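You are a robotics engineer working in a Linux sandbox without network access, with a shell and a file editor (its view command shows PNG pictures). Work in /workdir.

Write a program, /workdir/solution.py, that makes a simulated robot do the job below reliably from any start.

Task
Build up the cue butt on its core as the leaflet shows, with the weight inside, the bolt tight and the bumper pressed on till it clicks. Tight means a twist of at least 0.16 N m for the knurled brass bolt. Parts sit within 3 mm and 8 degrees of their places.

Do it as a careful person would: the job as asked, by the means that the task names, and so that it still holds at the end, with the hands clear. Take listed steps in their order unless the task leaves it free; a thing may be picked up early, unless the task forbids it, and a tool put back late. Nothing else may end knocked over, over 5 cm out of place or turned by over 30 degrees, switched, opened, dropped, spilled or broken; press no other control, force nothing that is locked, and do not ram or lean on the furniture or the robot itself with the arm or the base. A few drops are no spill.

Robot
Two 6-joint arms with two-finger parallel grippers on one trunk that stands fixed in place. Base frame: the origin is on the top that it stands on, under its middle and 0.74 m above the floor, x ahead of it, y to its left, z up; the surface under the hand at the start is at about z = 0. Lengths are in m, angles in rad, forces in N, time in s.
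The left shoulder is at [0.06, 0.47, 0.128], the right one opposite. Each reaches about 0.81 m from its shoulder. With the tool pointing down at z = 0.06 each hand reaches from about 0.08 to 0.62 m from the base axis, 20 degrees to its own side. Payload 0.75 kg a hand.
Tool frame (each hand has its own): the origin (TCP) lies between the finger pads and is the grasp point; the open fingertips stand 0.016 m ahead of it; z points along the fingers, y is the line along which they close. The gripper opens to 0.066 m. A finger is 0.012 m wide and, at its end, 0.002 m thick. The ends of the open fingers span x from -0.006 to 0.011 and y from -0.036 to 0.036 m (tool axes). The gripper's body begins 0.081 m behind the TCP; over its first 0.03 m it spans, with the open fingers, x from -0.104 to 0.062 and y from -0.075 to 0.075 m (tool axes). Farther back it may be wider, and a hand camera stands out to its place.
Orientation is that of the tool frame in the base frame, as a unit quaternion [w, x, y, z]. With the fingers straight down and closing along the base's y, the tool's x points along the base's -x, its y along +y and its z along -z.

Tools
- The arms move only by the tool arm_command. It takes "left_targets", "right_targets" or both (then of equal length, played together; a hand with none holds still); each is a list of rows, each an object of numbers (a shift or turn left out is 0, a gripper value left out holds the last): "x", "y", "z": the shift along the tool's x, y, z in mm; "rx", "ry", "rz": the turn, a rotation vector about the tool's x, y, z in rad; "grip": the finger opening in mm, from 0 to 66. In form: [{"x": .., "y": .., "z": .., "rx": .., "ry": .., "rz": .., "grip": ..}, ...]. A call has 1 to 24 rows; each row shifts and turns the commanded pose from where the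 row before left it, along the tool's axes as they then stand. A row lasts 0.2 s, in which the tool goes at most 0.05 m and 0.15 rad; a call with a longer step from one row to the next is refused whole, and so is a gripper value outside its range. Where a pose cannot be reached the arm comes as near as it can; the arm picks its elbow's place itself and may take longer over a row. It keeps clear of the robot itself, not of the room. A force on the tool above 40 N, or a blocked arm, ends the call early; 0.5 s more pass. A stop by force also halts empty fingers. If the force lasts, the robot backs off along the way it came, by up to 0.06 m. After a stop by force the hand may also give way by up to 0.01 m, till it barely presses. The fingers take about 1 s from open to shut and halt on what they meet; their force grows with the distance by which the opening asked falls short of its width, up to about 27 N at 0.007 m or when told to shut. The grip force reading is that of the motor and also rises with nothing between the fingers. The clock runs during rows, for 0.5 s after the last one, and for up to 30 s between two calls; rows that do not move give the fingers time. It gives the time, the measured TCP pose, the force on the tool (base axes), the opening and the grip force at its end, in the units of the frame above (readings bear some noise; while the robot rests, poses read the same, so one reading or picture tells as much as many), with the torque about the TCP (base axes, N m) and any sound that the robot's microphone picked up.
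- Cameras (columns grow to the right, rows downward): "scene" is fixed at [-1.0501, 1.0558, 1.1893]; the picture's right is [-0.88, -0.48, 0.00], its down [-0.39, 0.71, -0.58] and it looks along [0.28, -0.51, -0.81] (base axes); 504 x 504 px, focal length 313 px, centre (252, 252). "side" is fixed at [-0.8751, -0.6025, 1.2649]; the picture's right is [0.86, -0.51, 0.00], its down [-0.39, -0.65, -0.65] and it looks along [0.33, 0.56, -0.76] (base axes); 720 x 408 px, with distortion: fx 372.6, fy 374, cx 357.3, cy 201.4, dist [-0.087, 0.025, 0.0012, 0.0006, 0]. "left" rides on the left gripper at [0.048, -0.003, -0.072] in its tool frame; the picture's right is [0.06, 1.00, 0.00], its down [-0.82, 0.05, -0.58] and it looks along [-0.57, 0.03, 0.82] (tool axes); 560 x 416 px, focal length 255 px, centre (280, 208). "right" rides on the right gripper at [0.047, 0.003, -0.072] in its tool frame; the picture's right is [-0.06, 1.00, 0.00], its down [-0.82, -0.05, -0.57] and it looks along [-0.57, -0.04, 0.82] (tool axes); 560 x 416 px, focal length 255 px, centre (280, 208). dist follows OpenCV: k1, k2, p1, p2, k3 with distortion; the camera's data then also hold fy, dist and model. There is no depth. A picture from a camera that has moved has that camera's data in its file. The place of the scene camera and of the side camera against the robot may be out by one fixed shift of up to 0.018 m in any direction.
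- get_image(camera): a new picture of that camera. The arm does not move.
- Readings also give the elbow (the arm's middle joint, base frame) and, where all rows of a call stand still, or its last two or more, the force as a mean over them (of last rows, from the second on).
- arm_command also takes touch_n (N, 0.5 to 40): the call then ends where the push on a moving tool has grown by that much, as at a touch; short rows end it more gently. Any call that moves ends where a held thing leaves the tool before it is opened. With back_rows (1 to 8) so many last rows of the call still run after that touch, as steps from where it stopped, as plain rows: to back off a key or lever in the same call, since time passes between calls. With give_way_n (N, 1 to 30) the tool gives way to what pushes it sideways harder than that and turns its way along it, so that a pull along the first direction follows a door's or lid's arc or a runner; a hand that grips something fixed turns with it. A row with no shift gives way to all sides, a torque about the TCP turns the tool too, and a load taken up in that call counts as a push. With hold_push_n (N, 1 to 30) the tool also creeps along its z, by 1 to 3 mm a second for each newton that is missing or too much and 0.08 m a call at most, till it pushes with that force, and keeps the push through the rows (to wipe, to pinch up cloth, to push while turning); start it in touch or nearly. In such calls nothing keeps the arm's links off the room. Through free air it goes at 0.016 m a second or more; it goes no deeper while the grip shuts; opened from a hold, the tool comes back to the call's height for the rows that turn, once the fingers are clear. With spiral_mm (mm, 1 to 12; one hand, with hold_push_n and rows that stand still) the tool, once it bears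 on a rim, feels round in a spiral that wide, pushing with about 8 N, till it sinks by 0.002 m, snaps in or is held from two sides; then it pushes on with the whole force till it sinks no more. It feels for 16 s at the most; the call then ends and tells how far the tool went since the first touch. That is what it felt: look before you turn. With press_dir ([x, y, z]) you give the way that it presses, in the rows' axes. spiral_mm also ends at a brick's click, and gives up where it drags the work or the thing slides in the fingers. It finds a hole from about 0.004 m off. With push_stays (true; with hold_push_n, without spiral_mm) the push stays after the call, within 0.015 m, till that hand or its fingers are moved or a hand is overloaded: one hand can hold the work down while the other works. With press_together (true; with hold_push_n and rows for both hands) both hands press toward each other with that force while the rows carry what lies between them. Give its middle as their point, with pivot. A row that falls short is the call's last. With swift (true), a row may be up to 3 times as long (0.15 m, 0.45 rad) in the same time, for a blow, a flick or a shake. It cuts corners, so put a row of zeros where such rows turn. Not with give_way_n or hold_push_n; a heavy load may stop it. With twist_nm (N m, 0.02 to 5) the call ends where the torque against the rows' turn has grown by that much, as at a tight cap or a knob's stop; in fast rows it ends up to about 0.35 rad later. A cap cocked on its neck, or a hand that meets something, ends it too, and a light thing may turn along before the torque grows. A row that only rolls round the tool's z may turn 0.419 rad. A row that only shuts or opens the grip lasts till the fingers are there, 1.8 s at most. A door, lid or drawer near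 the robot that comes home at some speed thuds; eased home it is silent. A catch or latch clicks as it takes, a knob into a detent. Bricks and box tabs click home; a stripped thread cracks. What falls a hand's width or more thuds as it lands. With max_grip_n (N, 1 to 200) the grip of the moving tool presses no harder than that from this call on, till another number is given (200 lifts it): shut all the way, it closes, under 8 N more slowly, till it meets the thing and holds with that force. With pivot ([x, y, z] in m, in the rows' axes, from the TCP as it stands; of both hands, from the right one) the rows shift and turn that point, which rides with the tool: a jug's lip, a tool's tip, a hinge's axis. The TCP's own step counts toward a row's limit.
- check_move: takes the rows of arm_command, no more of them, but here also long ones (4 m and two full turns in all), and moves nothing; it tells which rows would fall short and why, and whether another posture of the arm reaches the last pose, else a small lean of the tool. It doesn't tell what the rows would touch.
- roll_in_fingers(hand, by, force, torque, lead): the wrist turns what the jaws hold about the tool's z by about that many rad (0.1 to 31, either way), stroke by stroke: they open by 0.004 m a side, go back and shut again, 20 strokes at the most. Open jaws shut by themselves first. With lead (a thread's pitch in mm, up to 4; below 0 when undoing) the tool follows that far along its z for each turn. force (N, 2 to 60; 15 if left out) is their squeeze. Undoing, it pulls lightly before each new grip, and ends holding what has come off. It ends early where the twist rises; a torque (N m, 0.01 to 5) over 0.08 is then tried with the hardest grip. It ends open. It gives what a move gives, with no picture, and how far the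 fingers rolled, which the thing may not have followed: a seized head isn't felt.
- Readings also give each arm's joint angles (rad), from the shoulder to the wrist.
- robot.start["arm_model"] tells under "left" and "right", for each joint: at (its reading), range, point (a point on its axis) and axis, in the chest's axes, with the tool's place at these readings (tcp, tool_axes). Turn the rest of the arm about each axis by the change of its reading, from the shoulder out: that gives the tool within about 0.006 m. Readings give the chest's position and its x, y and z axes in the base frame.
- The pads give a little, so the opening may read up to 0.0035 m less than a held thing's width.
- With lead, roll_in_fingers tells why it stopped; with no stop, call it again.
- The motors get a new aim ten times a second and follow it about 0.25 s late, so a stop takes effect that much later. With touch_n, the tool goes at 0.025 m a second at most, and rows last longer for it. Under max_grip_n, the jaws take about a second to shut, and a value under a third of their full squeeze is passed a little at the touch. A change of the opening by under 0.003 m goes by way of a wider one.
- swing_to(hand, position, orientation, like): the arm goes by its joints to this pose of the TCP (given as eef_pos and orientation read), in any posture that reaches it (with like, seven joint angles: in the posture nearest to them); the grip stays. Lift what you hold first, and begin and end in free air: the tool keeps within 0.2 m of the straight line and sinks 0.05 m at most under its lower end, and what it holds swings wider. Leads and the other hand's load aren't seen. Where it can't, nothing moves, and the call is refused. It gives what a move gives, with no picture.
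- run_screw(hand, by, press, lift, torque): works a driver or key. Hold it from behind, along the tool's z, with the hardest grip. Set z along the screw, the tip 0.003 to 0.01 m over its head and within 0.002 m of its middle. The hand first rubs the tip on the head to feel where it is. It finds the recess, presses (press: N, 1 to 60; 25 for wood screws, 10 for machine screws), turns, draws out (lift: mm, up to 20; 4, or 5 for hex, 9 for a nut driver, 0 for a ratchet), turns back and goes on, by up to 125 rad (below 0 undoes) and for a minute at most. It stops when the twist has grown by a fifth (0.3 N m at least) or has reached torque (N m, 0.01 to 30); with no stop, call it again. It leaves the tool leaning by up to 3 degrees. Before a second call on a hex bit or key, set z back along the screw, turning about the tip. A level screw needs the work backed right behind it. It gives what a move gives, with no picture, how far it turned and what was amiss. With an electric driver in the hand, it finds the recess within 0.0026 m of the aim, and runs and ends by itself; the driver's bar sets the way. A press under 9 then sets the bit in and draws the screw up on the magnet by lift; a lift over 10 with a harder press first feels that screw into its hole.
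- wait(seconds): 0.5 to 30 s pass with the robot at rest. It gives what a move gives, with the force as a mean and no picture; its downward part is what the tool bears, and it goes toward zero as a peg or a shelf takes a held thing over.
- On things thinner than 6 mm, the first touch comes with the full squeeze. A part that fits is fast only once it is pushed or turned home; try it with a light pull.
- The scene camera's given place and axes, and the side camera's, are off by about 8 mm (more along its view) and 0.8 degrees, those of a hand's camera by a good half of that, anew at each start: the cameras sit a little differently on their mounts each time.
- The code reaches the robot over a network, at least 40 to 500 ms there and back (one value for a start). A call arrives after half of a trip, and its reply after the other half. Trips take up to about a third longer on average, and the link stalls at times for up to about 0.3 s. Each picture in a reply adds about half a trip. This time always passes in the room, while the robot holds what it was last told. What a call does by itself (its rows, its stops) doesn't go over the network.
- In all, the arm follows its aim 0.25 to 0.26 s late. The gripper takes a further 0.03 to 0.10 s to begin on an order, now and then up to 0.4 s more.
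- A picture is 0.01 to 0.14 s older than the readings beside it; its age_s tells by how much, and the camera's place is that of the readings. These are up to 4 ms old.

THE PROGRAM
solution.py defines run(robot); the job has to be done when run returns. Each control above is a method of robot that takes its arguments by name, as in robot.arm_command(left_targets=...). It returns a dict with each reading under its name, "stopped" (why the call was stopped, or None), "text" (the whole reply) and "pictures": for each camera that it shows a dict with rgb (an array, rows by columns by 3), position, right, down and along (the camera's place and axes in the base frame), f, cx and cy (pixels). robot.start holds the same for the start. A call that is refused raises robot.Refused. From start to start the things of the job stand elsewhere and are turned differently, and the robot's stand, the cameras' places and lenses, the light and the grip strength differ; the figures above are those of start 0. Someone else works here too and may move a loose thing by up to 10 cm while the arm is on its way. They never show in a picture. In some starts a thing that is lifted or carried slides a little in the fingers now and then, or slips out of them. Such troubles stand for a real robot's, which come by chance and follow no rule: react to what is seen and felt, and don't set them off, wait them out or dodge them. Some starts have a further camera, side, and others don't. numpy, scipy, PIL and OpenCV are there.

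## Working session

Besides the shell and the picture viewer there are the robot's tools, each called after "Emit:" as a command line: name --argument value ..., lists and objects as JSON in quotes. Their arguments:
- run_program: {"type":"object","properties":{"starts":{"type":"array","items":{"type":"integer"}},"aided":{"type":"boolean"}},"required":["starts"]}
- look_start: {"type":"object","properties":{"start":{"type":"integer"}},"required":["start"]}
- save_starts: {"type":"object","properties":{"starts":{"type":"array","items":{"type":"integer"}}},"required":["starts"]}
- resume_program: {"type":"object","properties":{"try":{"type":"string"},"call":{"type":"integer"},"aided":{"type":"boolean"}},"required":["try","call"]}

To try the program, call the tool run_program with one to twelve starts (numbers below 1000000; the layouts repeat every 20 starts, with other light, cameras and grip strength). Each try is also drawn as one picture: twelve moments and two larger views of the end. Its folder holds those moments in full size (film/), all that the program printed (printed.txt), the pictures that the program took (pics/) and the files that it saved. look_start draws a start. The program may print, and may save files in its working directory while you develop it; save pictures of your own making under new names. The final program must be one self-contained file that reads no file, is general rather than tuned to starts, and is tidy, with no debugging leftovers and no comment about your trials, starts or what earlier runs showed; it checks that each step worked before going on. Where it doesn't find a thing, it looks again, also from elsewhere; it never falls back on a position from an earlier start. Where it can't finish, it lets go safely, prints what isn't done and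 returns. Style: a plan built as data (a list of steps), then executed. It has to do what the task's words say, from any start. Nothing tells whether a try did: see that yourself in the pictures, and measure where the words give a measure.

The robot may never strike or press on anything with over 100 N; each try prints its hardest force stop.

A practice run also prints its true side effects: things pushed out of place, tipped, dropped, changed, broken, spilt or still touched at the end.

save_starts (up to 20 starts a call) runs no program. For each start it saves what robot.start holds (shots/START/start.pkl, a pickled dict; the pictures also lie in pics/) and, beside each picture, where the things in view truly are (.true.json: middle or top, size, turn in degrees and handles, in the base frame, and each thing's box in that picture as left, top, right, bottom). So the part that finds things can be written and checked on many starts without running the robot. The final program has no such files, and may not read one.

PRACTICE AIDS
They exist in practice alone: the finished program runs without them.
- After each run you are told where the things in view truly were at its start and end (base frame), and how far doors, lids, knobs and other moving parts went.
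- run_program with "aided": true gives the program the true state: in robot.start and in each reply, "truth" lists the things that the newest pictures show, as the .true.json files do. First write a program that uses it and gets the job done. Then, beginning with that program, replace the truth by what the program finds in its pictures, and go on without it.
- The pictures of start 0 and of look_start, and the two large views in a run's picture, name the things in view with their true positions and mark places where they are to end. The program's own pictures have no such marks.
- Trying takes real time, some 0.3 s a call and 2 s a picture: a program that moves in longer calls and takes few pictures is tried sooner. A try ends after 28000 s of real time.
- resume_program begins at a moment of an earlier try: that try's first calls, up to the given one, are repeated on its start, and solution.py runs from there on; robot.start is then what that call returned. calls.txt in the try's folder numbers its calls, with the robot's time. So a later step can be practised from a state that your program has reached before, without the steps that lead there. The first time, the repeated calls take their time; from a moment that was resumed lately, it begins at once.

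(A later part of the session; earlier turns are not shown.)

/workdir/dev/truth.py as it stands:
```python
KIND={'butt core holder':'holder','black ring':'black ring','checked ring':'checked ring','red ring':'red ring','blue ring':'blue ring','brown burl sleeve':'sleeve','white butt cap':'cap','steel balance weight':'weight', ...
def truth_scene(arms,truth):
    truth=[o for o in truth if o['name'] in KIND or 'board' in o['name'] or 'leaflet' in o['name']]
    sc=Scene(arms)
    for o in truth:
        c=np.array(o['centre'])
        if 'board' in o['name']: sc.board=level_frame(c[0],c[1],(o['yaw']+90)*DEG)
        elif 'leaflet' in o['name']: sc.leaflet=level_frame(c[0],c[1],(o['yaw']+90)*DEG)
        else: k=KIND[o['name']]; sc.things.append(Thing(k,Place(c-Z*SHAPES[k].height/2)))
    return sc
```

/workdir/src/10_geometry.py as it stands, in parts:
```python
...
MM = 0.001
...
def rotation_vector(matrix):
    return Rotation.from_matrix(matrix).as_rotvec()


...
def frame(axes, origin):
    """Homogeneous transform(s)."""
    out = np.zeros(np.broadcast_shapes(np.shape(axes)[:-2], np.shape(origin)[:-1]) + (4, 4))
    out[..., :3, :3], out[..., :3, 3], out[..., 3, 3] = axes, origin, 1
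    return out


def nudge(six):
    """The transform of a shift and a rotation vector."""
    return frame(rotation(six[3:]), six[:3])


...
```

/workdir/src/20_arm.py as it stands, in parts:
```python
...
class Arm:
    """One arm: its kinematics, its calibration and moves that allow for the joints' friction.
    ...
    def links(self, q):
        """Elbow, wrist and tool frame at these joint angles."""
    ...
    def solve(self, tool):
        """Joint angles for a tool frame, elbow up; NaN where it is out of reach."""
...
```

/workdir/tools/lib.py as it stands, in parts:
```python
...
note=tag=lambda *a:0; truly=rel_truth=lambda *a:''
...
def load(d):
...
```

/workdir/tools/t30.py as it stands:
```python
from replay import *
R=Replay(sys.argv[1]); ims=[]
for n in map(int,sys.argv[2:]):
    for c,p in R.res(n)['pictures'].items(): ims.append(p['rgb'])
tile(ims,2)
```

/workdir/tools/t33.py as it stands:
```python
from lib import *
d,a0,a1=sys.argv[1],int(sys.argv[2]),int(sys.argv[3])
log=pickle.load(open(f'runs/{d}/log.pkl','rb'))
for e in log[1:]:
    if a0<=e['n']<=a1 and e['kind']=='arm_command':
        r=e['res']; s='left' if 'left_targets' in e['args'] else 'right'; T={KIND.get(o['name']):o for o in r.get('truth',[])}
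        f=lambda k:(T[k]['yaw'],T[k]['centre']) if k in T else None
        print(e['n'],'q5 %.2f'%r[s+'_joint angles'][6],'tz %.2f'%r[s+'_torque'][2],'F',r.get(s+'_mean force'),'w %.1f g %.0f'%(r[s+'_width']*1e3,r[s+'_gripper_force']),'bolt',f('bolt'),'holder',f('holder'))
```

```bash
cd /workdir; python tools/t30.py 020_start14 684 757 817 850 2>&1 | tail -3; python tools/t33.py 020_start14 813 845 | cut -c1-200
```

```text
813 q5 -2.59 tz 0.08 F [-0.6, 0.25, -2.89] w 35.8 g 0 bolt (-49.0, [0.297, 0.045, 0.175]) holder (-93.0, [0.297, 0.045, 0.092])
814 q5 0.86 tz -0.08 F None w 35.8 g 0 bolt (-49.0, [0.297, 0.045, 0.175]) holder (-93.0, [0.297, 0.045, 0.092])
815 q5 2.59 tz -0.09 F [0.58, -0.33, -1.75] w 35.8 g 0 bolt (-49.0, [0.297, 0.045, 0.175]) holder (-93.0, [0.297, 0.045, 0.092])
816 q5 2.45 tz 0.07 F [-1.52, 1.56, -3.14] w 35.8 g 0 bolt (-49.0, [0.297, 0.045, 0.175]) holder (-93.0, [0.297, 0.045, 0.092])
818 q5 2.45 tz 0.04 F [-6.21, 11.57, -5.2] w 35.8 g 0 bolt (-49.0, [0.297, 0.045, 0.175]) holder (-93.0, [0.297, 0.045, 0.092])
819 q5 2.45 tz 0.11 F [8.61, -13.73, 5.16] w 35.8 g 0 bolt (-49.0, [0.297, 0.045, 0.175]) holder (-93.0, [0.297, 0.045, 0.092])
820 q5 2.45 tz 0.01 F [8.42, -13.6, 4.93] w 35.8 g 0 bolt (-49.0, [0.297, 0.045, 0.175]) holder (-93.0, [0.297, 0.045, 0.092])
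821 q5 2.44 tz 0.08 F [8.74, -13.79, 4.53] w 35.8 g 0 bolt (-49.0, [0.297, 0.045, 0.175]) holder (-93.0, [0.297, 0.045, 0.092])
822 q5 2.45 tz 0.05 F [6.88, -10.46, 2.7] w 35.8 g 0 bolt (-49.0, [0.297, 0.045, 0.175]) holder (-93.0, [0.297, 0.045, 0.092])
823 q5 2.44 tz 0.02 F [6.98, -11.42, 3.12] w 35.8 g 0 bolt (-49.0, [0.297, 0.045, 0.175]) holder (-93.0, [0.297, 0.045, 0.092])
824 q5 2.44 tz -0.02 F [6.49, -10.61, 1.6] w 22.7 g 30 bolt (-49.0, [0.297, 0.045, 0.175]) holder (-93.0, [0.297, 0.045, 0.092])
825 q5 2.17 tz 0.13 F [8.83, -15.14, 3.94] w 22.7 g 30 bolt (-64.0, [0.297, 0.045, 0.175]) holder (-93.0, [0.297, 0.045, 0.092])
826 q5 1.89 tz 0.11 F [6.0, -9.82, 0.44] w 22.7 g 30 bolt (-80.0, [0.297, 0.045, 0.175]) holder (-93.0, [0.297, 0.045, 0.092])
827 q5 1.61 tz 0.12 F [5.8, -9.7, 0.03] w 22.7 g 30 bolt (-96.0, [0.297, 0.045, 0.175]) holder (-93.0, [0.297, 0.045, 0.092])
828 q5 1.34 tz 0.07 F [5.39, -8.49, -0.14] w 22.7 g 29 bolt (-112.0, [0.297, 0.045, 0.175]) holder (-93.0, [0.297, 0.045, 0.092])
829 q5 1.06 tz 0.05 F [3.79, -5.91, -0.19] w 22.7 g 29 bolt (-128.0, [0.297, 0.045, 0.175]) holder (-93.0, [0.297, 0.045, 0.092])
830 q5 0.77 tz 0.11 F [5.16, -8.98, 0.33] w 22.7 g 29 bolt (-144.0, [0.297, 0.045, 0.175]) holder (-93.0, [0.297, 0.045, 0.092])
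831 q5 0.49 tz 0.13 F [2.01, -3.97, 0.15] w 22.7 g 29 bolt (-160.0, [0.297, 0.046, 0.175]) holder (-93.0, [0.297, 0.045, 0.092])
832 q5 0.22 tz 0.11 F [5.64, -9.91, 0.08] w 22.7 g 30 bolt (-176.0, [0.297, 0.045, 0.175]) holder (-94.0, [0.297, 0.045, 0.092])
833 q5 -0.07 tz 0.14 F [5.22, -9.75, 0.36] w 22.7 g 29 bolt (169.0, [0.297, 0.045, 0.175]) holder (-94.0, [0.297, 0.045, 0.092])
834 q5 -0.34 tz 0.27 F [4.41, -7.52, 0.27] w 22.3 g 29 bolt (158.0, [0.296, 0.045, 0.175]) holder (-94.0, [0.297, 0.045, 0.092])
835 q5 -0.46 tz 0.30 F [2.77, -4.93, 0.08] w 22.7 g 29 bolt (156.0, [0.296, 0.045, 0.175]) holder (-94.0, [0.297, 0.045, 0.092])
836 q5 -0.58 tz 0.25 F [3.63, -6.4, 0.22] w 22.5 g 29 bolt (155.0, [0.296, 0.045, 0.175]) holder (-94.0, [0.296, 0.045, 0.092])
837 q5 -0.70 tz 0.16 F [2.43, -4.47, 0.22] w 22.5 g 30 bolt (155.0, [0.296, 0.045, 0.175]) holder (-94.0, [0.296, 0.045, 0.092])
838 q5 -0.99 tz 0.19 F [1.78, -1.05, 0.21] w 22.3 g 29 bolt (155.0, [0.296, 0.045, 0.175]) holder (-94.0, [0.296, 0.045, 0.092])
839 q5 -1.27 tz 0.17 F [5.52, -6.52, 0.99] w 20.8 g 31 bolt (154.0, [0.296, 0.045, 0.175]) holder (-94.0, [0.296, 0.045, 0.092])
840 q5 -1.55 tz 0.17 F [2.04, 0.44, -0.05] w 18.1 g 33 bolt (154.0, [0.295, 0.046, 0.175]) holder (-94.0, [0.295, 0.045, 0.092])
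841 q5 -1.83 tz 0.06 F [1.04, -2.3, -0.05] w 17.0 g 19 bolt (141.0, [0.285, 0.044, 0.175]) holder (-107.0, [0.285, 0.044, 0.092])
842 q5 -2.09 tz -0.09 F [3.07, -3.24, -2.42] w 13.4 g 1 bolt (141.0, [0.285, 0.044, 0.175]) holder (-107.0, [0.285, 0.044, 0.092])
843 q5 -2.09 tz 0.02 F [-3.62, 6.12, -3.55] w 25.3 g 0 bolt (141.0, [0.285, 0.044, 0.175]) holder (-107.0, [0.285, 0.044, 0.092])
844 q5 -2.09 tz -0.05 F None w 25.3 g 0 bolt (141.0, [0.285, 0.044, 0.175]) holder (-107.0, [0.285, 0.044, 0.092])
```

View /workdir/v/a.png

```text
The path /workdir/v/a.png does not exist. Please provide a valid path.
```

```bash
cd /workdir; cat tools/replay.py; ls runs/020_start14/pics | head -5;  ls runs/020_start14/pics | wc -l; ls v; python tools/t30.py 020_start14 684 757 817 850; ls -la v
```

```text
"""open-loop replay of a logged run: Replay(run) behaves like robot while the kinds of the calls match"""
from lib import *
class Diverged(Exception): pass
class Replay:
    class Refused(Exception): pass
    def __init__(s,d,n=0):
        s.d=f'/workdir/runs/{d}'; s.log=pickle.load(open(s.d+'/log.pkl','rb')); s.by={e.get('n',0):e for e in s.log}
        s.files={c:sorted(glob.glob(f'{s.d}/pics/*_{c}.png'),key=lambda f:int(os.path.basename(f).split('_')[0])) for c in('left','right')}
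        cnt={'left':0,'right':0}; s.pic={}
        for e in s.log:
            for c in (e['res'].get('pictures') or {}):
                if c in cnt and cnt[c]<len(s.files[c]): s.pic[e.get('n',0),c]=s.files[c][cnt[c]]; cnt[c]+=1
        s.start=s.res(0); s.n=n; s.t=0
    def res(s,n):
        r=dict(s.by[n]['res']); r['pictures']={c:{**p,'rgb':cv2.imread(s.pic[n,c])[...,::-1].copy()} for c,p in (r.get('pictures') or {}).items() if (n,c) in s.pic}
        if 'truth' in r: s.truth=r['truth']
        return r
    def __getattr__(s,name):
        if name.startswith('_') or name in('truth','tag'): raise AttributeError(name)
        def call(**k):
            s.n+=1; e=s.by.get(s.n)
            if not e or e['kind']!=name: raise Diverged(f'{s.n} {name} vs {e and e["kind"]}')
            return s.res(s.n)
        return call
_u=open('/workdir/dev/util.py').read().replace("open('notes.txt','w')","sys.stdout")
def use(R):
    g=Arm.__init__.__globals__; g['REC']=R; exec(_u,g); g['dump']=lambda *a:0; return g
def job_at(d,k):
    R=Replay(d); g=use(R); job=Job(R,PARTS); S=pickle.load(open(f'/workdir/runs/{d}/s{k}.pkl','rb')); g['fill_state'](job,S); R.n=S['n']; return R,job
000_left.json
000_left.png
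000_right.json
000_right.png
000_scene.json
646
a1.png
a2.png
b.png
b_black ring.pkl
b_bolt.pkl
b_bumper.pkl
b_cap.pkl
b_checked ring.pkl
b_holder.pkl
b_red ring.pkl
b_sleeve.pkl
b_weight.pkl
c006_0.pkl
c006_1.pkl
c006_10.pkl
c006_3.pkl
c006_4.pkl
c006_5.pkl
c006_6.pkl
c006_7.pkl
c006_8.pkl
c006_9.pkl
c5.pkl
cal.pkl
m0.png
m1.png
m12.pkl
m2.pkl
m2.png
m3.png
m4.png
m8.pkl
o1
o1.txt
o2
o2.txt
o4.txt
total 190716
drwxr-xr-x  2 agent agent      4096 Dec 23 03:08 .
drwxr-xr-x 12 agent agent      4096 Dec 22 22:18 ..
-rw-r--r--  1 agent agent    934846 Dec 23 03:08 a.png
-rw-r--r--  1 agent agent   1035751 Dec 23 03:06 a1.png
-rw-r--r--  1 agent agent   1047442 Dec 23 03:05 a2.png
-rw-r--r--  1 agent agent   2110946 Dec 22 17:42 b.png
-rw-r--r--  1 agent agent       770 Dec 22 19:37 b_black ring.pkl
-rw-r--r--  1 agent agent       770 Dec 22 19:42 b_bolt.pkl
-rw-r--r--  1 agent agent       716 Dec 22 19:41 b_bumper.pkl
-rw-r--r--  1 agent agent       662 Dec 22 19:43 b_cap.pkl
-rw-r--r--  1 agent agent       770 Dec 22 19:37 b_checked ring.pkl
-rw-r--r--  1 agent agent      1202 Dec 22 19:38 b_holder.pkl
-rw-r--r--  1 agent agent       770 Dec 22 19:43 b_red ring.pkl
-rw-r--r--  1 agent agent       770 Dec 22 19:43 b_sleeve.pkl
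-rw-r--r--  1 agent agent       770 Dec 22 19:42 b_weight.pkl
-rw-r--r--  1 agent agent      1082 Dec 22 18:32 c006_0.pkl
-rw-r--r--  1 agent agent      1082 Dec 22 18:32 c006_1.pkl
-rw-r--r--  1 agent agent      1082 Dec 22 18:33 c006_10.pkl
-rw-r--r--  1 agent agent      1082 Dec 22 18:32 c006_3.pkl
-rw-r--r--  1 agent agent      1082 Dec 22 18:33 c006_4.pkl
-rw-r--r--  1 agent agent      1082 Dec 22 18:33 c006_5.pkl
-rw-r--r--  1 agent agent      1082 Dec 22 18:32 c006_6.pkl
-rw-r--r--  1 agent agent      1082 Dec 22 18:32 c006_7.pkl
-rw-r--r--  1 agent agent      1082 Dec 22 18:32 c006_8.pkl
-rw-r--r--  1 agent agent      1082 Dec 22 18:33 c006_9.pkl
-rw-r--r--  1 agent agent      1082 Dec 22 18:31 c5.pkl
-rw-r--r--  1 agent agent 167955169 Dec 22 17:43 cal.pkl
-rw-r--r--  1 agent agent   3378251 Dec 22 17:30 m0.png
-rw-r--r--  1 agent agent   3426973 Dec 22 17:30 m1.png
-rw-r--r--  1 agent agent   1561702 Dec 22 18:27 m12.pkl
-rw-r--r--  1 agent agent   1561702 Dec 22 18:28 m2.pkl
-rw-r--r--  1 agent agent   3599001 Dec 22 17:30 m2.png
-rw-r--r--  1 agent agent   3591249 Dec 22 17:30 m3.png
-rw-r--r--  1 agent agent   3392866 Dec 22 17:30 m4.png
-rw-r--r--  1 agent agent   1561702 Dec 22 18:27 m8.pkl
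-rw-r--r--  1 agent agent      1562 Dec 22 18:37 o1
-rw-r--r--  1 agent agent      1415 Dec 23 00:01 o1.txt
-rw-r--r--  1 agent agent      1552 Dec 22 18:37 o2
-rw-r--r--  1 agent agent      1869 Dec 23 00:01 o2.txt
-rw-r--r--  1 agent agent      2923 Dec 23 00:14 o4.txt
```

View /workdir/v/a.png

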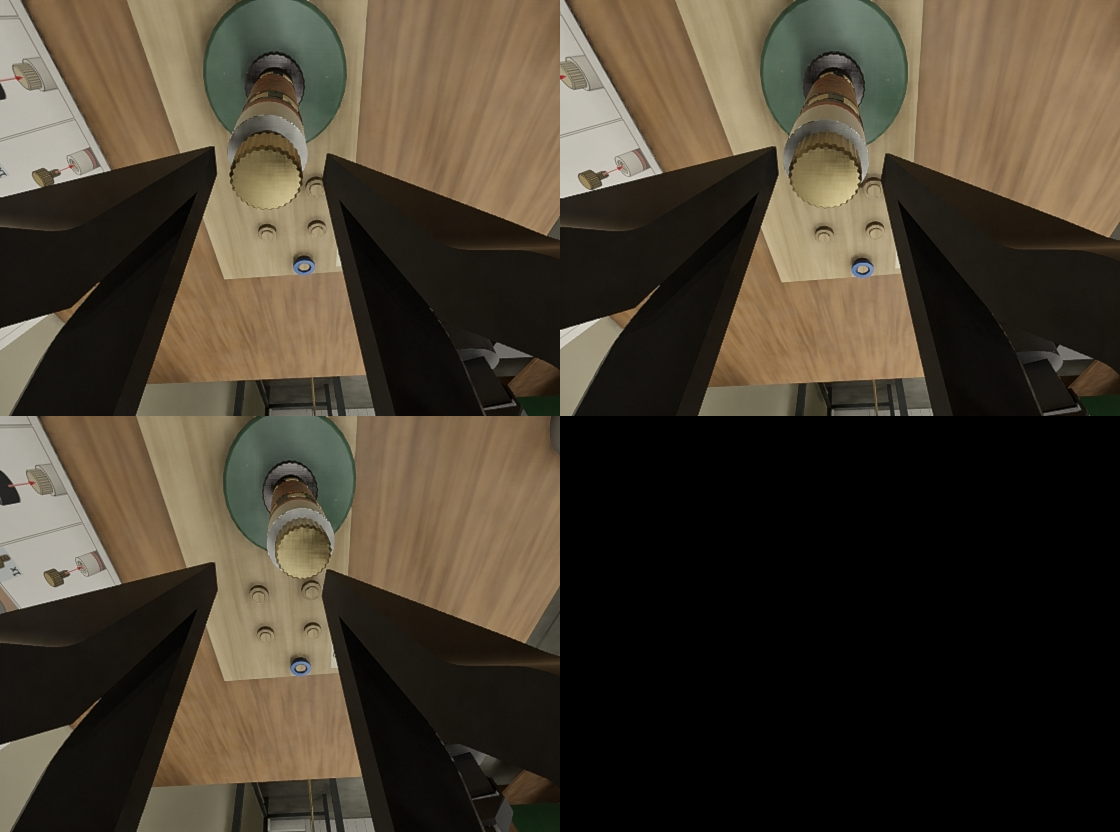

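```bash
cd /workdir; grep -l roll_in_fingers runs/*/calls.txt; grep -n roll_in_fingers -r old | head; ls runs | head -60 | tr '\n' ' '
```

```text
runs/011_start12/calls.txt
runs/014_start12/calls.txt
002_start2 003_start2 004_start2 005_start2 006_start0 006_start1 006_start10 006_start3 006_start4 006_start5 006_start6 006_start7 006_start8 006_start9 007_start2 008_start2 008_start22 009_start12 009_start2 009_start8 010_start12 010_start2 010_start6 011_start12 012_start2 013_start12 014_start12 015_start12 016_start12 017_start12 018_start12 019_start10 019_start12 019_start14 019_start16 019_start4 019_start7 020_start1 020_start13 020_start14 020_start15 020_start16 020_start17 020_start18 020_start19 020_start3 020_start4 020_start7 020_start8 
```

```bash
cd /workdir; python tools/t33.py 020_start17 563 598 | cut -c1-200;  python tools/t33.py 020_start4 610 652 | cut -c1-200
```

```text
563 q5 2.45 tz 0.06 F [-3.31, 12.2, -5.16] w 36.5 g 0 bolt (-10.0, [0.196, -0.001, 0.175]) holder (-95.0, [0.196, -0.001, 0.092])
564 q5 2.45 tz 0.10 F [4.32, -13.82, 4.09] w 36.5 g 0 bolt (-10.0, [0.196, -0.001, 0.175]) holder (-95.0, [0.196, -0.001, 0.092])
565 q5 2.44 tz 0.05 F [3.85, -13.81, 4.29] w 36.5 g 0 bolt (-10.0, [0.196, -0.001, 0.175]) holder (-95.0, [0.196, -0.001, 0.092])
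566 q5 2.44 tz 0.09 F [4.27, -14.04, 3.91] w 36.5 g 0 bolt (-10.0, [0.196, -0.001, 0.175]) holder (-95.0, [0.196, -0.001, 0.092])
567 q5 2.44 tz 0.08 F [3.46, -12.53, 3.19] w 36.5 g 0 bolt (-10.0, [0.196, -0.001, 0.175]) holder (-95.0, [0.196, -0.001, 0.092])
568 q5 2.44 tz 0.11 F [3.2, -11.88, 2.18] w 22.8 g 24 bolt (-10.0, [0.196, -0.001, 0.175]) holder (-95.0, [0.196, -0.001, 0.092])
569 q5 2.16 tz 0.14 F [3.79, -10.72, 1.63] w 22.8 g 23 bolt (-25.0, [0.196, -0.001, 0.175]) holder (-95.0, [0.196, -0.001, 0.092])
570 q5 1.89 tz 0.17 F [1.14, -3.35, 0.08] w 22.8 g 24 bolt (-41.0, [0.196, -0.001, 0.175]) holder (-95.0, [0.196, -0.001, 0.092])
571 q5 1.60 tz 0.13 F [3.99, -12.62, 1.98] w 22.8 g 24 bolt (-58.0, [0.196, 0.0, 0.175]) holder (-95.0, [0.196, 0.0, 0.092])
572 q5 1.32 tz 0.14 F [4.23, -14.4, 3.24] w 22.8 g 24 bolt (-74.0, [0.195, 0.0, 0.175]) holder (-95.0, [0.195, 0.0, 0.092])
573 q5 1.05 tz 0.14 F [1.51, -5.0, -0.18] w 22.8 g 24 bolt (-89.0, [0.195, 0.0, 0.175]) holder (-95.0, [0.195, 0.0, 0.092])
574 q5 0.77 tz 0.16 F [1.96, -4.91, 0.02] w 22.8 g 24 bolt (-106.0, [0.195, 0.001, 0.175]) holder (-95.0, [0.195, 0.0, 0.092])
575 q5 0.49 tz 0.12 F [0.39, -0.77, -0.06] w 22.7 g 24 bolt (-122.0, [0.195, 0.001, 0.175]) holder (-95.0, [0.195, 0.0, 0.092])
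576 q5 0.20 tz 0.14 F [1.99, -6.75, 0.42] w 22.7 g 23 bolt (-138.0, [0.195, 0.001, 0.175]) holder (-94.0, [0.196, 0.001, 0.092])
577 q5 -0.08 tz 0.14 F [-0.33, -0.04, -0.81] w 22.7 g 23 bolt (-154.0, [0.195, 0.002, 0.175]) holder (-95.0, [0.195, 0.001, 0.092])
578 q5 -0.35 tz 0.16 F [-0.74, -1.62, -0.5] w 22.7 g 24 bolt (-171.0, [0.192, 0.003, 0.175]) holder (-101.0, [0.192, 0.003, 0.092])
579 q5 -0.63 tz 0.25 F [-0.87, -3.99, 0.39] w 22.7 g 23 bolt (177.0, [0.192, 0.003, 0.175]) holder (-102.0, [0.192, 0.003, 0.092])
580 q5 -0.75 tz 0.25 F [-2.09, 3.77, -0.58] w 22.8 g 24 bolt (177.0, [0.192, 0.003, 0.175]) holder (-102.0, [0.192, 0.003, 0.092])
581 q5 -0.87 tz 0.27 F [-1.58, -1.34, -0.09] w 22.7 g 23 bolt (176.0, [0.192, 0.003, 0.175]) holder (-102.0, [0.192, 0.003, 0.092])
582 q5 -0.99 tz 0.38 F [-1.62, 0.56, -0.24] w 22.8 g 24 bolt (176.0, [0.192, 0.003, 0.175]) holder (-102.0, [0.192, 0.003, 0.092])
583 q5 -1.11 tz 0.27 F [-0.55, -6.42, 2.28] w 22.9 g 24 bolt (175.0, [0.192, 0.003, 0.175]) holder (-102.0, [0.192, 0.003, 0.092])
584 q5 -1.23 tz 0.27 F [-0.26, -7.33, 1.51] w 22.4 g 23 bolt (175.0, [0.192, 0.003, 0.175]) holder (-102.0, [0.192, 0.003, 0.092])
585 q5 -1.35 tz 0.31 F [-1.99, 0.2, -0.04] w 22.7 g 23 bolt (174.0, [0.192, 0.003, 0.175]) holder (-102.0, [0.192, 0.003, 0.092])
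586 q5 -1.48 tz 0.23 F [0.05, -6.71, 2.16] w 22.3 g 23 bolt (172.0, [0.194, 0.004, 0.175]) holder (-104.0, [0.194, 0.004, 0.092])
587 q5 -1.59 tz 0.30 F [-0.02, -5.24, 2.64] w 22.9 g 24 bolt (171.0, [0.195, 0.004, 0.175]) holder (-105.0, [0.195, 0.004, 0.092])
588 q5 -1.72 tz 0.21 F [-0.89, 0.6, 0.33] w 22.5 g 24 bolt (170.0, [0.195, 0.004, 0.175]) holder (-105.0, [0.195, 0.004, 0.092])
589 q5 -1.99 tz 0.30 F [-1.63, 2.66, 0.04] w 22.4 g 24 bolt (168.0, [0.196, 0.004, 0.175]) holder (-106.0, [0.196, 0.004, 0.092])
590 q5 -2.11 tz 0.28 F [-1.99, 5.93, 0.19] w 22.4 g 23 bolt (168.0, [0.196, 0.004, 0.175]) holder (-107.0, [0.196, 0.004, 0.092])
591 q5 -2.23 tz 0.29 F [-1.33, 2.73, 0.07] w 22.4 g 23 bolt (168.0, [0.196, 0.004, 0.175]) holder (-107.0, [0.196, 0.004, 0.092])
592 q5 -2.35 tz 0.31 F [-0.22, 1.59, 0.16] w 22.8 g 23 bolt (167.0, [0.196, 0.004, 0.175]) holder (-107.0, [0.196, 0.004, 0.092])
593 q5 -2.47 tz 0.29 F [-3.24, 11.27, -3.05] w 22.7 g 23 bolt (167.0, [0.196, 0.004, 0.175]) holder (-107.0, [0.196, 0.004, 0.092])
594 q5 -2.48 tz 0.00 F [-0.16, 0.86, -2.01] w 35.9 g 0 bolt (167.0, [0.196, 0.004, 0.175]) holder (-107.0, [0.196, 0.004, 0.092])
595 q5 0.90 tz -0.09 F None w 35.9 g 0 bolt (167.0, [0.196, 0.004, 0.175]) holder (-107.0, [0.196, 0.004, 0.092])
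596 q5 2.59 tz -0.10 F [1.82, -4.66, 0.98] w 35.9 g 0 bolt (167.0, [0.196, 0.004, 0.175]) holder (-107.0, [0.196, 0.004, 0.092])
597 q5 2.45 tz 0.09 F [2.11, -7.58, 2.4] w 35.9 g 0 bolt (167.0, [0.196, 0.004, 0.175]) holder (-107.0, [0.196, 0.004, 0.092])
610 q5 0.22 tz 0.11 F [-1.87, 6.01, -3.04] w 22.7 g 25 bolt (20.0, [0.184, 0.003, 0.175]) holder (-111.0, [0.184, 0.003, 0.092])
611 q5 -0.06 tz 0.14 F [-0.24, -0.63, -0.9] w 22.7 g 26 bolt (4.0, [0.184, 0.003, 0.175]) holder (-112.0, [0.184, 0.003, 0.092])
612 q5 -0.34 tz 0.16 F [0.15, -3.75, -0.27] w 22.7 g 24 bolt (-12.0, [0.184, 0.003, 0.175]) holder (-113.0, [0.184, 0.003, 0.092])
613 q5 -0.62 tz 0.22 F [0.18, -5.56, 0.12] w 22.7 g 25 bolt (-23.0, [0.184, 0.003, 0.175]) holder (-113.0, [0.184, 0.003, 0.092])
614 q5 -0.74 tz 0.20 F [1.27, -7.86, 1.3] w 22.7 g 26 bolt (-23.0, [0.184, 0.003, 0.175]) holder (-113.0, [0.184, 0.003, 0.092])
615 q5 -0.86 tz 0.21 F [-0.78, -0.75, -1.43] w 22.6 g 26 bolt (-23.0, [0.184, 0.003, 0.175]) holder (-113.0, [0.184, 0.003, 0.092])
616 q5 -0.98 tz 0.27 F [-0.66, -0.55, -0.13] w 22.6 g 26 bolt (-24.0, [0.184, 0.003, 0.175]) holder (-113.0, [0.184, 0.003, 0.092])
617 q5 -1.10 tz 0.23 F [-0.22, -2.53, 0.16] w 22.7 g 25 bolt (-24.0, [0.184, 0.003, 0.175]) holder (-113.0, [0.184, 0.003, 0.092])
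618 q5 -1.23 tz 0.08 F [2.29, -11.31, 3.11] w 22.6 g 25 bolt (-24.0, [0.184, 0.003, 0.175]) holder (-113.0, [0.184, 0.003, 0.092])
619 q5 -1.50 tz 0.23 F [-1.96, 2.75, 0.15] w 22.6 g 25 bolt (-25.0, [0.184, 0.003, 0.175]) holder (-113.0, [0.184, 0.003, 0.092])
620 q5 -1.62 tz 0.15 F [0.19, -3.74, -0.03] w 22.6 g 25 bolt (-25.0, [0.184, 0.003, 0.175]) holder (-113.0, [0.184, 0.003, 0.092])
621 q5 -1.90 tz 0.23 F [-0.19, -1.82, 0.66] w 22.6 g 25 bolt (-25.0, [0.184, 0.003, 0.175]) holder (-113.0, [0.184, 0.003, 0.092])
622 q5 -2.03 tz 0.15 F [-0.49, 0.52, 0.12] w 22.6 g 25 bolt (-26.0, [0.184, 0.003, 0.175]) holder (-113.0, [0.184, 0.003, 0.092])
623 q5 -2.30 tz 0.25 F [-0.79, 0.39, -2.29] w 22.8 g 25 bolt (-26.0, [0.184, 0.003, 0.175]) holder (-113.0, [0.184, 0.003, 0.092])
624 q5 -2.42 tz 0.14 F [-0.74, -1.25, 0.26] w 22.5 g 25 bolt (-26.0, [0.184, 0.003, 0.175]) holder (-113.0, [0.184, 0.003, 0.092])
625 q5 -2.60 tz 0.26 F [1.73, -7.27, 2.2] w 22.4 g 25 bolt (-26.0, [0.184, 0.003, 0.175]) holder (-113.0, [0.184, 0.003, 0.092])
626 q5 -2.61 tz 0.16 F [1.74, -7.0, 1.55] w 36.5 g 0 bolt (-26.0, [0.184, 0.003, 0.175]) holder (-113.0, [0.184, 0.003, 0.092])
627 q5 0.85 tz -0.12 F None w 36.5 g 0 bolt (-26.0, [0.184, 0.003, 0.175]) holder (-113.0, [0.184, 0.003, 0.092])
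628 q5 2.59 tz -0.08 F [0.17, -1.3, -0.35] w 36.5 g 0 bolt (-26.0, [0.184, 0.003, 0.175]) holder (-113.0, [0.184, 0.003, 0.092])
629 q5 2.46 tz 0.13 F [0.75, -3.06, 0.14] w 36.5 g 0 bolt (-26.0, [0.184, 0.003, 0.175]) holder (-113.0, [0.184, 0.003, 0.092])
631 q5 2.45 tz -0.08 F [-3.48, 12.64, -5.34] w 36.5 g 0 bolt (-26.0, [0.184, 0.003, 0.175]) holder (-113.0, [0.184, 0.003, 0.092])
632 q5 2.45 tz -0.06 F [4.32, -12.22, 2.61] w 36.5 g 0 bolt (-26.0, [0.184, 0.003, 0.175]) holder (-113.0, [0.184, 0.003, 0.092])
633 q5 2.46 tz -0.11 F [4.45, -13.26, 3.31] w 36.5 g 0 bolt (-26.0, [0.184, 0.003, 0.175]) holder (-113.0, [0.184, 0.003, 0.092])
634 q5 2.45 tz -0.08 F [4.81, -13.59, 3.87] w 36.5 g 0 bolt (-26.0, [0.184, 0.003, 0.175]) holder (-113.0, [0.184, 0.003, 0.092])
635 q5 2.45 tz -0.11 F [4.28, -12.6, 3.31] w 36.5 g 0 bolt (-26.0, [0.184, 0.003, 0.175]) holder (-113.0, [0.184, 0.003, 0.092])
636 q5 2.45 tz 0.01 F [3.55, -11.88, 3.84] w 36.5 g 0 bolt (-26.0, [0.184, 0.003, 0.175]) holder (-113.0, [0.184, 0.003, 0.092])
637 q5 2.45 tz -0.03 F [4.04, -11.2, 3.11] w 22.6 g 25 bolt (-26.0, [0.184, 0.003, 0.175]) holder (-113.0, [0.184, 0.003, 0.092])
638 q5 2.34 tz 0.24 F [4.18, -12.03, 3.06] w 22.6 g 25 bolt (-27.0, [0.184, 0.003, 0.175]) holder (-113.0, [0.184, 0.003, 0.092])
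639 q5 2.23 tz 0.22 F [4.1, -12.63, 2.92] w 22.5 g 25 bolt (-27.0, [0.184, 0.003, 0.175]) holder (-113.0, [0.184, 0.003, 0.092])
640 q5 2.10 tz 0.31 F [1.66, -4.38, 0.24] w 22.5 g 25 bolt (-27.0, [0.184, 0.003, 0.175]) holder (-113.0, [0.184, 0.003, 0.092])
641 q5 1.99 tz 0.26 F [2.39, -5.65, 0.3] w 22.6 g 25 bolt (-28.0, [0.184, 0.003, 0.175]) holder (-114.0, [0.184, 0.003, 0.092])
642 q5 1.86 tz 0.17 F [1.68, -1.75, 0.08] w 22.7 g 25 bolt (-28.0, [0.184, 0.003, 0.175]) holder (-114.0, [0.184, 0.003, 0.092])
643 q5 1.59 tz 0.23 F [1.59, -1.5, -0.11] w 22.5 g 25 bolt (-28.0, [0.184, 0.003, 0.175]) holder (-114.0, [0.184, 0.003, 0.092])
644 q5 1.47 tz 0.19 F [2.52, -7.19, 0.26] w 22.3 g 25 bolt (-29.0, [0.183, 0.003, 0.175]) holder (-114.0, [0.183, 0.003, 0.092])
645 q5 1.19 tz 0.21 F [1.51, -4.59, 0.03] w 22.3 g 25 bolt (-33.0, [0.18, 0.004, 0.175]) holder (-118.0, [0.18, 0.004, 0.092])
646 q5 1.07 tz 0.27 F [2.46, -8.97, 0.47] w 22.9 g 26 bolt (-34.0, [0.18, 0.005, 0.175]) holder (-119.0, [0.18, 0.005, 0.092])
647 q5 0.95 tz 0.16 F [2.35, -8.88, 0.53] w 22.8 g 25 bolt (-34.0, [0.179, 0.005, 0.175]) holder (-119.0, [0.179, 0.005, 0.092])
648 q5 0.67 tz 0.27 F [-1.5, 2.02, -0.24] w 22.8 g 25 bolt (-37.0, [0.178, 0.006, 0.175]) holder (-121.0, [0.178, 0.006, 0.092])
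649 q5 0.55 tz 0.26 F [-0.05, -3.14, 0.33] w 22.4 g 25 bolt (-37.0, [0.178, 0.006, 0.175]) holder (-121.0, [0.178, 0.006, 0.092])
650 q5 0.43 tz 0.26 F [-1.08, -0.62, -0.11] w 22.5 g 25 bolt (-37.0, [0.178, 0.006, 0.175]) holder (-121.0, [0.178, 0.006, 0.092])
651 q5 0.31 tz 0.28 F [-1.01, -0.75, -0.04] w 22.6 g 24 bolt (-38.0, [0.178, 0.006, 0.175]) holder (-121.0, [0.178, 0.006, 0.092])
652 q5 0.30 tz 0.09 F [1.7, -8.29, 2.23] w 35.2 g 0 bolt (-38.0, [0.178, 0.006, 0.175]) holder (-121.0, [0.178, 0.006, 0.092])
```

```bash
cd /workdir; cat > tools/t50.py <<'E'
import pickle,sys
for d in sys.argv[1:]:
    log=pickle.load(open(f'runs/{d}/log.pkl','rb'))
    for e in log[1:]:
        if e['kind']=='roll_in_fingers':
            r=e['res']; T={o['name']:o for o in r.get('truth',[])}
            print(d,e['n'],e['args'],r['time_s'],r['stopped']); print('   ',r['text'][:420].replace('\n',' | '))
            print('   ',[(k,T[k]['yaw'],T[k]['centre']) for k in T if 'bolt' in k or 'holder' in k])
E
python tools/t50.py 011_start12 014_start12 | cut -c1-600 | head -50
```

```text
011_start12 60 {'hand': 'right', 'by': 6.28, 'force': 15, 'torque': 0.2, 'lead': 1.0} 914.4 the force on the tool changed by as much as was asked; the commanded pose is now the measured one
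    time_s: 914.4 | left_eef_pos: [0.2795, 0.4641, 0.3186] | left_orientation: [0.023, 0.004, 0.999, -0.028] | left_ft_force: [0.3, 0.1, 0.3] | left_torque: [0.01, 0.02, 0.02] | left_width: 0.0401 | left_gripper_force: 0.0 | left_joint angles: [-0.026, -0.443, 0.0, 1.698, 0.059, 1.841, -0.017] | left_elbow: [-0.0153, 0.4682, 0.4222] | right_eef_pos: [0.2328, 0.0389, 0.2507] | right_orientation: [0.052, 0.775, 0.615, 0.133] | right_ft_force: [
    [('butt core holder', -90.0, [0.253, 0.04, 0.092]), ('knurled brass bolt', 107.0, [0.253, 0.04, 0.184])]
011_start12 62 {'hand': 'right', 'by': 6.28, 'force': 15, 'torque': 0.2, 'lead': 1.0} 920.5 the jaws are shut, and hold nothing
    time_s: 920.5 | left_eef_pos: [0.2795, 0.4641, 0.3186] | left_orientation: [0.023, 0.004, 0.999, -0.028] | left_ft_force: [-0.1, -0.1, 0.5] | left_mean force: [-0.05, -0.09, -0.04] | left_torque: [0.01, 0.01, 0.01] | left_width: 0.0401 | left_gripper_force: 0.0 | left_joint angles: [-0.026, -0.443, 0.0, 1.698, 0.059, 1.841, -0.017] | left_elbow: [-0.0153, 0.4682, 0.4222] | right_eef_pos: [0.2326, 0.0385, 0.2551] | right_orientation: [0.05
    [('butt core holder', -90.0, [0.253, 0.04, 0.092]), ('knurled brass bolt', 107.0, [0.253, 0.04, 0.184])]
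011_start12 64 {'hand': 'right', 'by': 6.28, 'force': 15, 'torque': 0.2, 'lead': 1.0} 923.6 the jaws are shut, and hold nothing
    time_s: 923.6 | left_eef_pos: [0.2795, 0.4641, 0.3186] | left_orientation: [0.023, 0.004, 0.999, -0.028] | left_ft_force: [-0.2, -0.5, -0.4] | left_mean force: [0.19, 0.07, 0.05] | left_torque: [0.0, 0.0, 0.01] | left_width: 0.0401 | left_gripper_force: 0.2 | left_joint angles: [-0.026, -0.443, 0.0, 1.698, 0.059, 1.841, -0.017] | left_elbow: [-0.0153, 0.4682, 0.4222] | right_eef_pos: [0.2328, 0.0384, 0.2554] | right_orientation: [0.05, 0.
    [('butt core holder', -90.0, [0.253, 0.04, 0.092]), ('knurled brass bolt', 107.0, [0.253, 0.04, 0.184])]
011_start12 66 {'hand': 'right', 'by': 6.28, 'force': 15, 'torque': 0.2, 'lead': 1.0} 926.8 the jaws are shut, and hold nothing
    time_s: 926.8 | left_eef_pos: [0.2795, 0.4641, 0.3186] | left_orientation: [0.023, 0.004, 0.999, -0.028] | left_ft_force: [0.4, 0.1, 0.0] | left_mean force: [0.07, -0.08, -0.08] | left_torque: [-0.01, 0.01, -0.05] | left_width: 0.0401 | left_gripper_force: 0.0 | left_joint angles: [-0.026, -0.443, 0.0, 1.698, 0.059, 1.841, -0.017] | left_elbow: [-0.0153, 0.4682, 0.4222] | right_eef_pos: [0.2331, 0.0382, 0.2557] | right_orientation: [0.05,
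    [('butt core holder', -90.0, [0.253, 0.04, 0.092]), ('knurled brass bolt', 107.0, [0.253, 0.04, 0.184])]
011_start12 68 {'hand': 'right', 'by': 6.28, 'force': 15, 'torque': 0.2, 'lead': 1.0} 929.8 the jaws are shut, and hold nothing
    time_s: 929.8 | left_eef_pos: [0.2795, 0.4641, 0.3186] | left_orientation: [0.023, 0.004, 0.999, -0.028] | left_ft_force: [0.9, 0.3, 0.3] | left_mean force: [0.08, 0.06, 0.15] | left_torque: [0.03, 0.02, 0.02] | left_width: 0.0401 | left_gripper_force: 0.0 | left_joint angles: [-0.026, -0.443, 0.0, 1.698, 0.059, 1.841, -0.017] | left_elbow: [-0.0153, 0.4682, 0.4222] | right_eef_pos: [0.2333, 0.0381, 0.256] | right_orientation: [0.05, 0.77
    [('butt core holder', -90.0, [0.253, 0.04, 0.092]), ('knurled brass bolt', 107.0, [0.253, 0.04, 0.184])]
011_start12 70 {'hand': 'right', 'by': 6.28, 'force': 15, 'torque': 0.2, 'lead': 1.0} 933.0 the jaws are shut, and hold nothing
    time_s: 933.0 | left_eef_pos: [0.2795, 0.4641, 0.3186] | left_orientation: [0.023, 0.004, 0.999, -0.028] | left_ft_force: [0.4, 0.4, 0.3] | left_mean force: [0.13, -0.03, -0.06] | left_torque: [-0.01, 0.02, -0.01] | left_width: 0.0401 | left_gripper_force: 0.1 | left_joint angles: [-0.026, -0.443, 0.0, 1.698, 0.059, 1.841, -0.017] | left_elbow: [-0.0153, 0.4682, 0.4222] | right_eef_pos: [0.2334, 0.038, 0.2562] | right_orientation: [0.049,
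    [('butt core holder', -90.0, [0.253, 0.04, 0.092]), ('knurled brass bolt', 107.0, [0.253, 0.04, 0.184])]
011_start12 72 {'hand': 'right', 'by': 6.28, 'force': 15, 'torque': 0.2, 'lead': 1.0} 936.2 the jaws are shut, and hold nothing
    time_s: 936.2 | left_eef_pos: [0.2795, 0.4641, 0.3187] | left_orientation: [0.023, 0.004, 0.999, -0.028] | left_ft_force: [0.0, -0.2, -0.2] | left_mean force: [0.2, 0.14, -0.01] | left_torque: [0.0, 0.01, -0.03] | left_width: 0.0401 | left_gripper_force: 0.0 | left_joint angles: [-0.026, -0.443, 0.0, 1.698, 0.059, 1.841, -0.017] | left_elbow: [-0.0153, 0.4682, 0.4222] | right_eef_pos: [0.2333, 0.0382, 0.2564] | right_orientation: [0.049, 
    [('butt core holder', -90.0, [0.253, 0.04, 0.092]), ('knurled brass bolt', 107.0, [0.253, 0.04, 0.184])]
011_start12 74 {'hand': 'right', 'by': 6.28, 'force': 15, 'torque': 0.2, 'lead': 1.0} 939.3 the jaws are shut, and hold nothing
    time_s: 939.3 | left_eef_pos: [0.2791, 0.464, 0.3186] | left_orientation: [0.023, 0.004, 0.999, -0.028] | left_ft_force: [0.0, -0.4, -0.6] | left_mean force: [0.13, 0.21, -0.04] | left_torque: [-0.01, -0.01, 0.05] | left_width: 0.0401 | left_gripper_force: 0.1 | left_joint angles: [-0.026, -0.443, 0.0, 1.698, 0.059, 1.841, -0.017] | left_elbow: [-0.0153, 0.4682, 0.4222] | right_eef_pos: [0.2335, 0.0381, 0.2566] | right_orientation: [0.049
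    [('butt core holder', -90.0, [0.253, 0.04, 0.092]), ('knurled brass bolt', 107.0, [0.253, 0.04, 0.184])]
014_start12 69 {'hand': 'left', 'by': 6.28, 'force': 15, 'torque': 0.2, 'lead': 1.5} 955.4 None
    time_s: 955.4 | left_eef_pos: [0.2401, 0.0321, 0.1936] | left_orientation: [0.033, 0.859, -0.511, 0.0] | left_ft_force: [3.7, -8.7, 2.5] | left_mean force: [3.06, -6.42, 1.82] | left_torque: [0.1, -0.01, 0.04] | left_width: 0.0661 | left_gripper_force: 0.1 | left_joint angles: [1.159, 0.377, 0.0, 1.168, 0.052, 1.557, -3.058] | left_elbow: [0.1259, 0.3176, 0.3847] | right_eef_pos: [0.2791, -0.47, 0.3221] | right_orientation: [0.019, 0.017,
    [('butt core holder', -91.0, [0.251, 0.04, 0.092]), ('knurled brass bolt', -93.0, [0.251, 0.04, 0.183])]
014_start12 71 {'hand': 'left', 'by': 6.28, 'force': 15, 'torque': 0.2, 'lead': 1.5} 965.8 the jaws are shut, and hold nothing
    time_s: 965.8 | left_eef_pos: [0.244, 0.0338, 0.1934] | left_orientation: [0.031, 0.86, -0.509, 0.002] | left_ft_force: [4.9, -4.3, 0.0] | left_mean force: [3.49, -3.86, -0.86] | left_torque: [-0.02, 0.03, -0.01] | left_width: 0.0255 | left_gripper_force: 15.1 | left_joint angles: [1.152, 0.375, 0.0, 1.169, 0.049, 1.557, -3.06] | left_elbow: [0.1249, 0.3197, 0.3844] | right_eef_pos: [0.2791, -0.47, 0.3222] | right_orientation: [0.019, 0.0
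    [('butt core holder', -91.0, [0.251, 0.04, 0.092]), ('knurled brass bolt', -94.0, [0.251, 0.04, 0.183])]
```

```bash
cd /workdir; cat > tools/t51.py <<'E'
from lib import *
def jac(arm,q):
    T=arm.links(q)[2]; J=[]
    for k in range(6):
        d=q.copy(); d[k]+=1e-5; U=arm.links(d)[2]
        J.append(np.r_[(U-T)[:3,3],rotation_vector(U[:3,:3]@T[:3,:3].T)]/1e-5)
    return np.array(J)
for d in sys.argv[1:]:
    log=pickle.load(open(f'runs/{d}/log.pkl','rb'))
    class R: start=log[0]['res']
    arms={s:Arm(R,s) for s in('left','right')}; D={s:[] for s in arms}; ok={s:False for s in arms}
    for e in log[1:]:
        r=e['res']
        if 'left_width' not in r: continue
        for a in arms.values(): a.note(r)
        if e['kind']=='swing_to':
            w,*xyz=e['args']['orientation']; s=e['args']['hand']; arms[s].aim=frame(Rotation.from_quat([*xyz,w]).as_matrix(),e['args']['position']); ok[s]=True
        elif e['kind']=='arm_command':
            s='left' if 'left_targets' in e['args'] else 'right'; a=arms[s]
            for row in e['args'][s+'_targets']: a.aim=a.aim@nudge(np.array([row['x']*MM,row['y']*MM,row['z']*MM,row['rx'],row['ry'],row['rz']]))
            if r['stopped'] or 'as far as' in r['text']: ok[s]=False
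            if ok[s]:
                F=r.get(s+'_mean force') or r[s+'_ft_force']
                tau=jac(a,a.read_joints)@np.r_[F,r[s+'_torque']]
                D[s].append(np.r_[a.solve(a.aim)-a.read_joints,tau,a.read_joints])
    for s in arms:
        A=np.array(D[s]); A=A[np.isfinite(A).all(1)]; out=[]
        for k in range(6):
            X_=np.c_[A[:,6+k],np.ones(len(A))]; c=np.linalg.lstsq(X_,A[:,k],rcond=None)[0]; res=A[:,k]-X_@c
            out.append('c%.1f b%.1f s%.1f t%.2f'%(c[0]*1e3,c[1]*1e3,res.std()*1e3,np.percentile(abs(A[:,6+k]),70)))
        print(d,s,len(A),' | '.join(out))
E
python tools/t51.py 020_start17 020_start4 020_start1 020_start14 020_start16
```

```text
020_start17 left 345 c-7.6 b-0.1 s3.1 t0.29 | c-1.4 b-20.4 s12.6 t0.91 | c-2.3 b8.7 s14.1 t2.70 | c-5.3 b0.5 s2.2 t0.14 | c1.1 b-15.1 s13.4 t2.36 | c-54.3 b4.9 s5.3 t0.13
020_start17 right 148 c-8.3 b3.3 s4.0 t0.22 | c-1.5 b-15.6 s12.5 t1.01 | c-2.4 b-8.7 s6.1 t3.02 | c-3.6 b-3.0 s3.1 t0.15 | c0.4 b1.0 s4.8 t2.20 | c-46.5 b5.7 s4.9 t0.09
020_start4 left 404 c-9.7 b-2.0 s4.1 t0.37 | c-3.4 b-21.7 s19.2 t0.92 | c-2.3 b11.8 s12.9 t2.39 | c-4.3 b2.0 s9.3 t0.21 | c0.6 b-17.0 s12.5 t1.66 | c-71.7 b-4.4 s13.8 t0.11
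020_start4 right 201 c-6.7 b-2.1 s4.4 t0.26 | c-0.3 b-17.2 s12.8 t1.16 | c-3.3 b-8.2 s8.4 t3.31 | c0.5 b1.4 s3.7 t0.17 | c1.2 b-1.2 s5.1 t2.46 | c-53.1 b1.0 s3.9 t0.09
020_start1 left 82 c-4.7 b2.4 s5.1 t0.63 | c2.0 b-23.3 s15.2 t0.93 | c-2.1 b-2.0 s8.4 t3.26 | c0.7 b-0.9 s4.0 t0.14 | c0.6 b-2.5 s5.9 t2.74 | c-58.7 b2.6 s4.4 t0.10
020_start1 right 448 c-10.3 b2.9 s3.8 t0.28 | c-4.3 b-14.9 s7.5 t1.00 | c-3.6 b-4.6 s10.3 t1.77 | c-5.0 b-0.9 s2.7 t0.17 | c1.9 b-2.7 s9.8 t1.01 | c-59.0 b6.2 s6.0 t0.13
020_start14 left 912 c-9.2 b-1.1 s3.1 t0.28 | c4.0 b-27.0 s9.8 t0.91 | c-2.4 b-3.4 s11.3 t3.51 | c0.3 b-0.0 s2.9 t0.08 | c0.5 b-3.1 s9.5 t2.73 | c-55.3 b0.9 s4.0 t0.10
020_start14 right 276 c-4.2 b-0.0 s4.0 t0.38 | c-0.5 b-16.3 s12.6 t1.09 | c-2.5 b-9.9 s7.7 t2.77 | c0.5 b-0.7 s4.3 t0.20 | c0.8 b1.9 s5.5 t2.09 | c-52.9 b-0.1 s4.0 t0.12
020_start16 left 95 c-4.3 b1.3 s6.1 t0.32 | c-1.0 b-19.8 s13.0 t1.23 | c-2.8 b-4.2 s6.4 t2.28 | c5.2 b-1.9 s4.2 t0.22 | c0.7 b-0.2 s5.0 t1.85 | c-46.5 b-1.3 s4.2 t0.10
020_start16 right 929 c-13.9 b-2.2 s3.0 t0.19 | c-4.1 b-18.5 s8.0 t0.62 | c-2.5 b-0.7 s10.7 t1.72 | c-2.3 b0.1 s2.6 t0.11 | c0.3 b-7.5 s10.8 t1.21 | c-51.3 b-1.0 s3.6 t0.09
```

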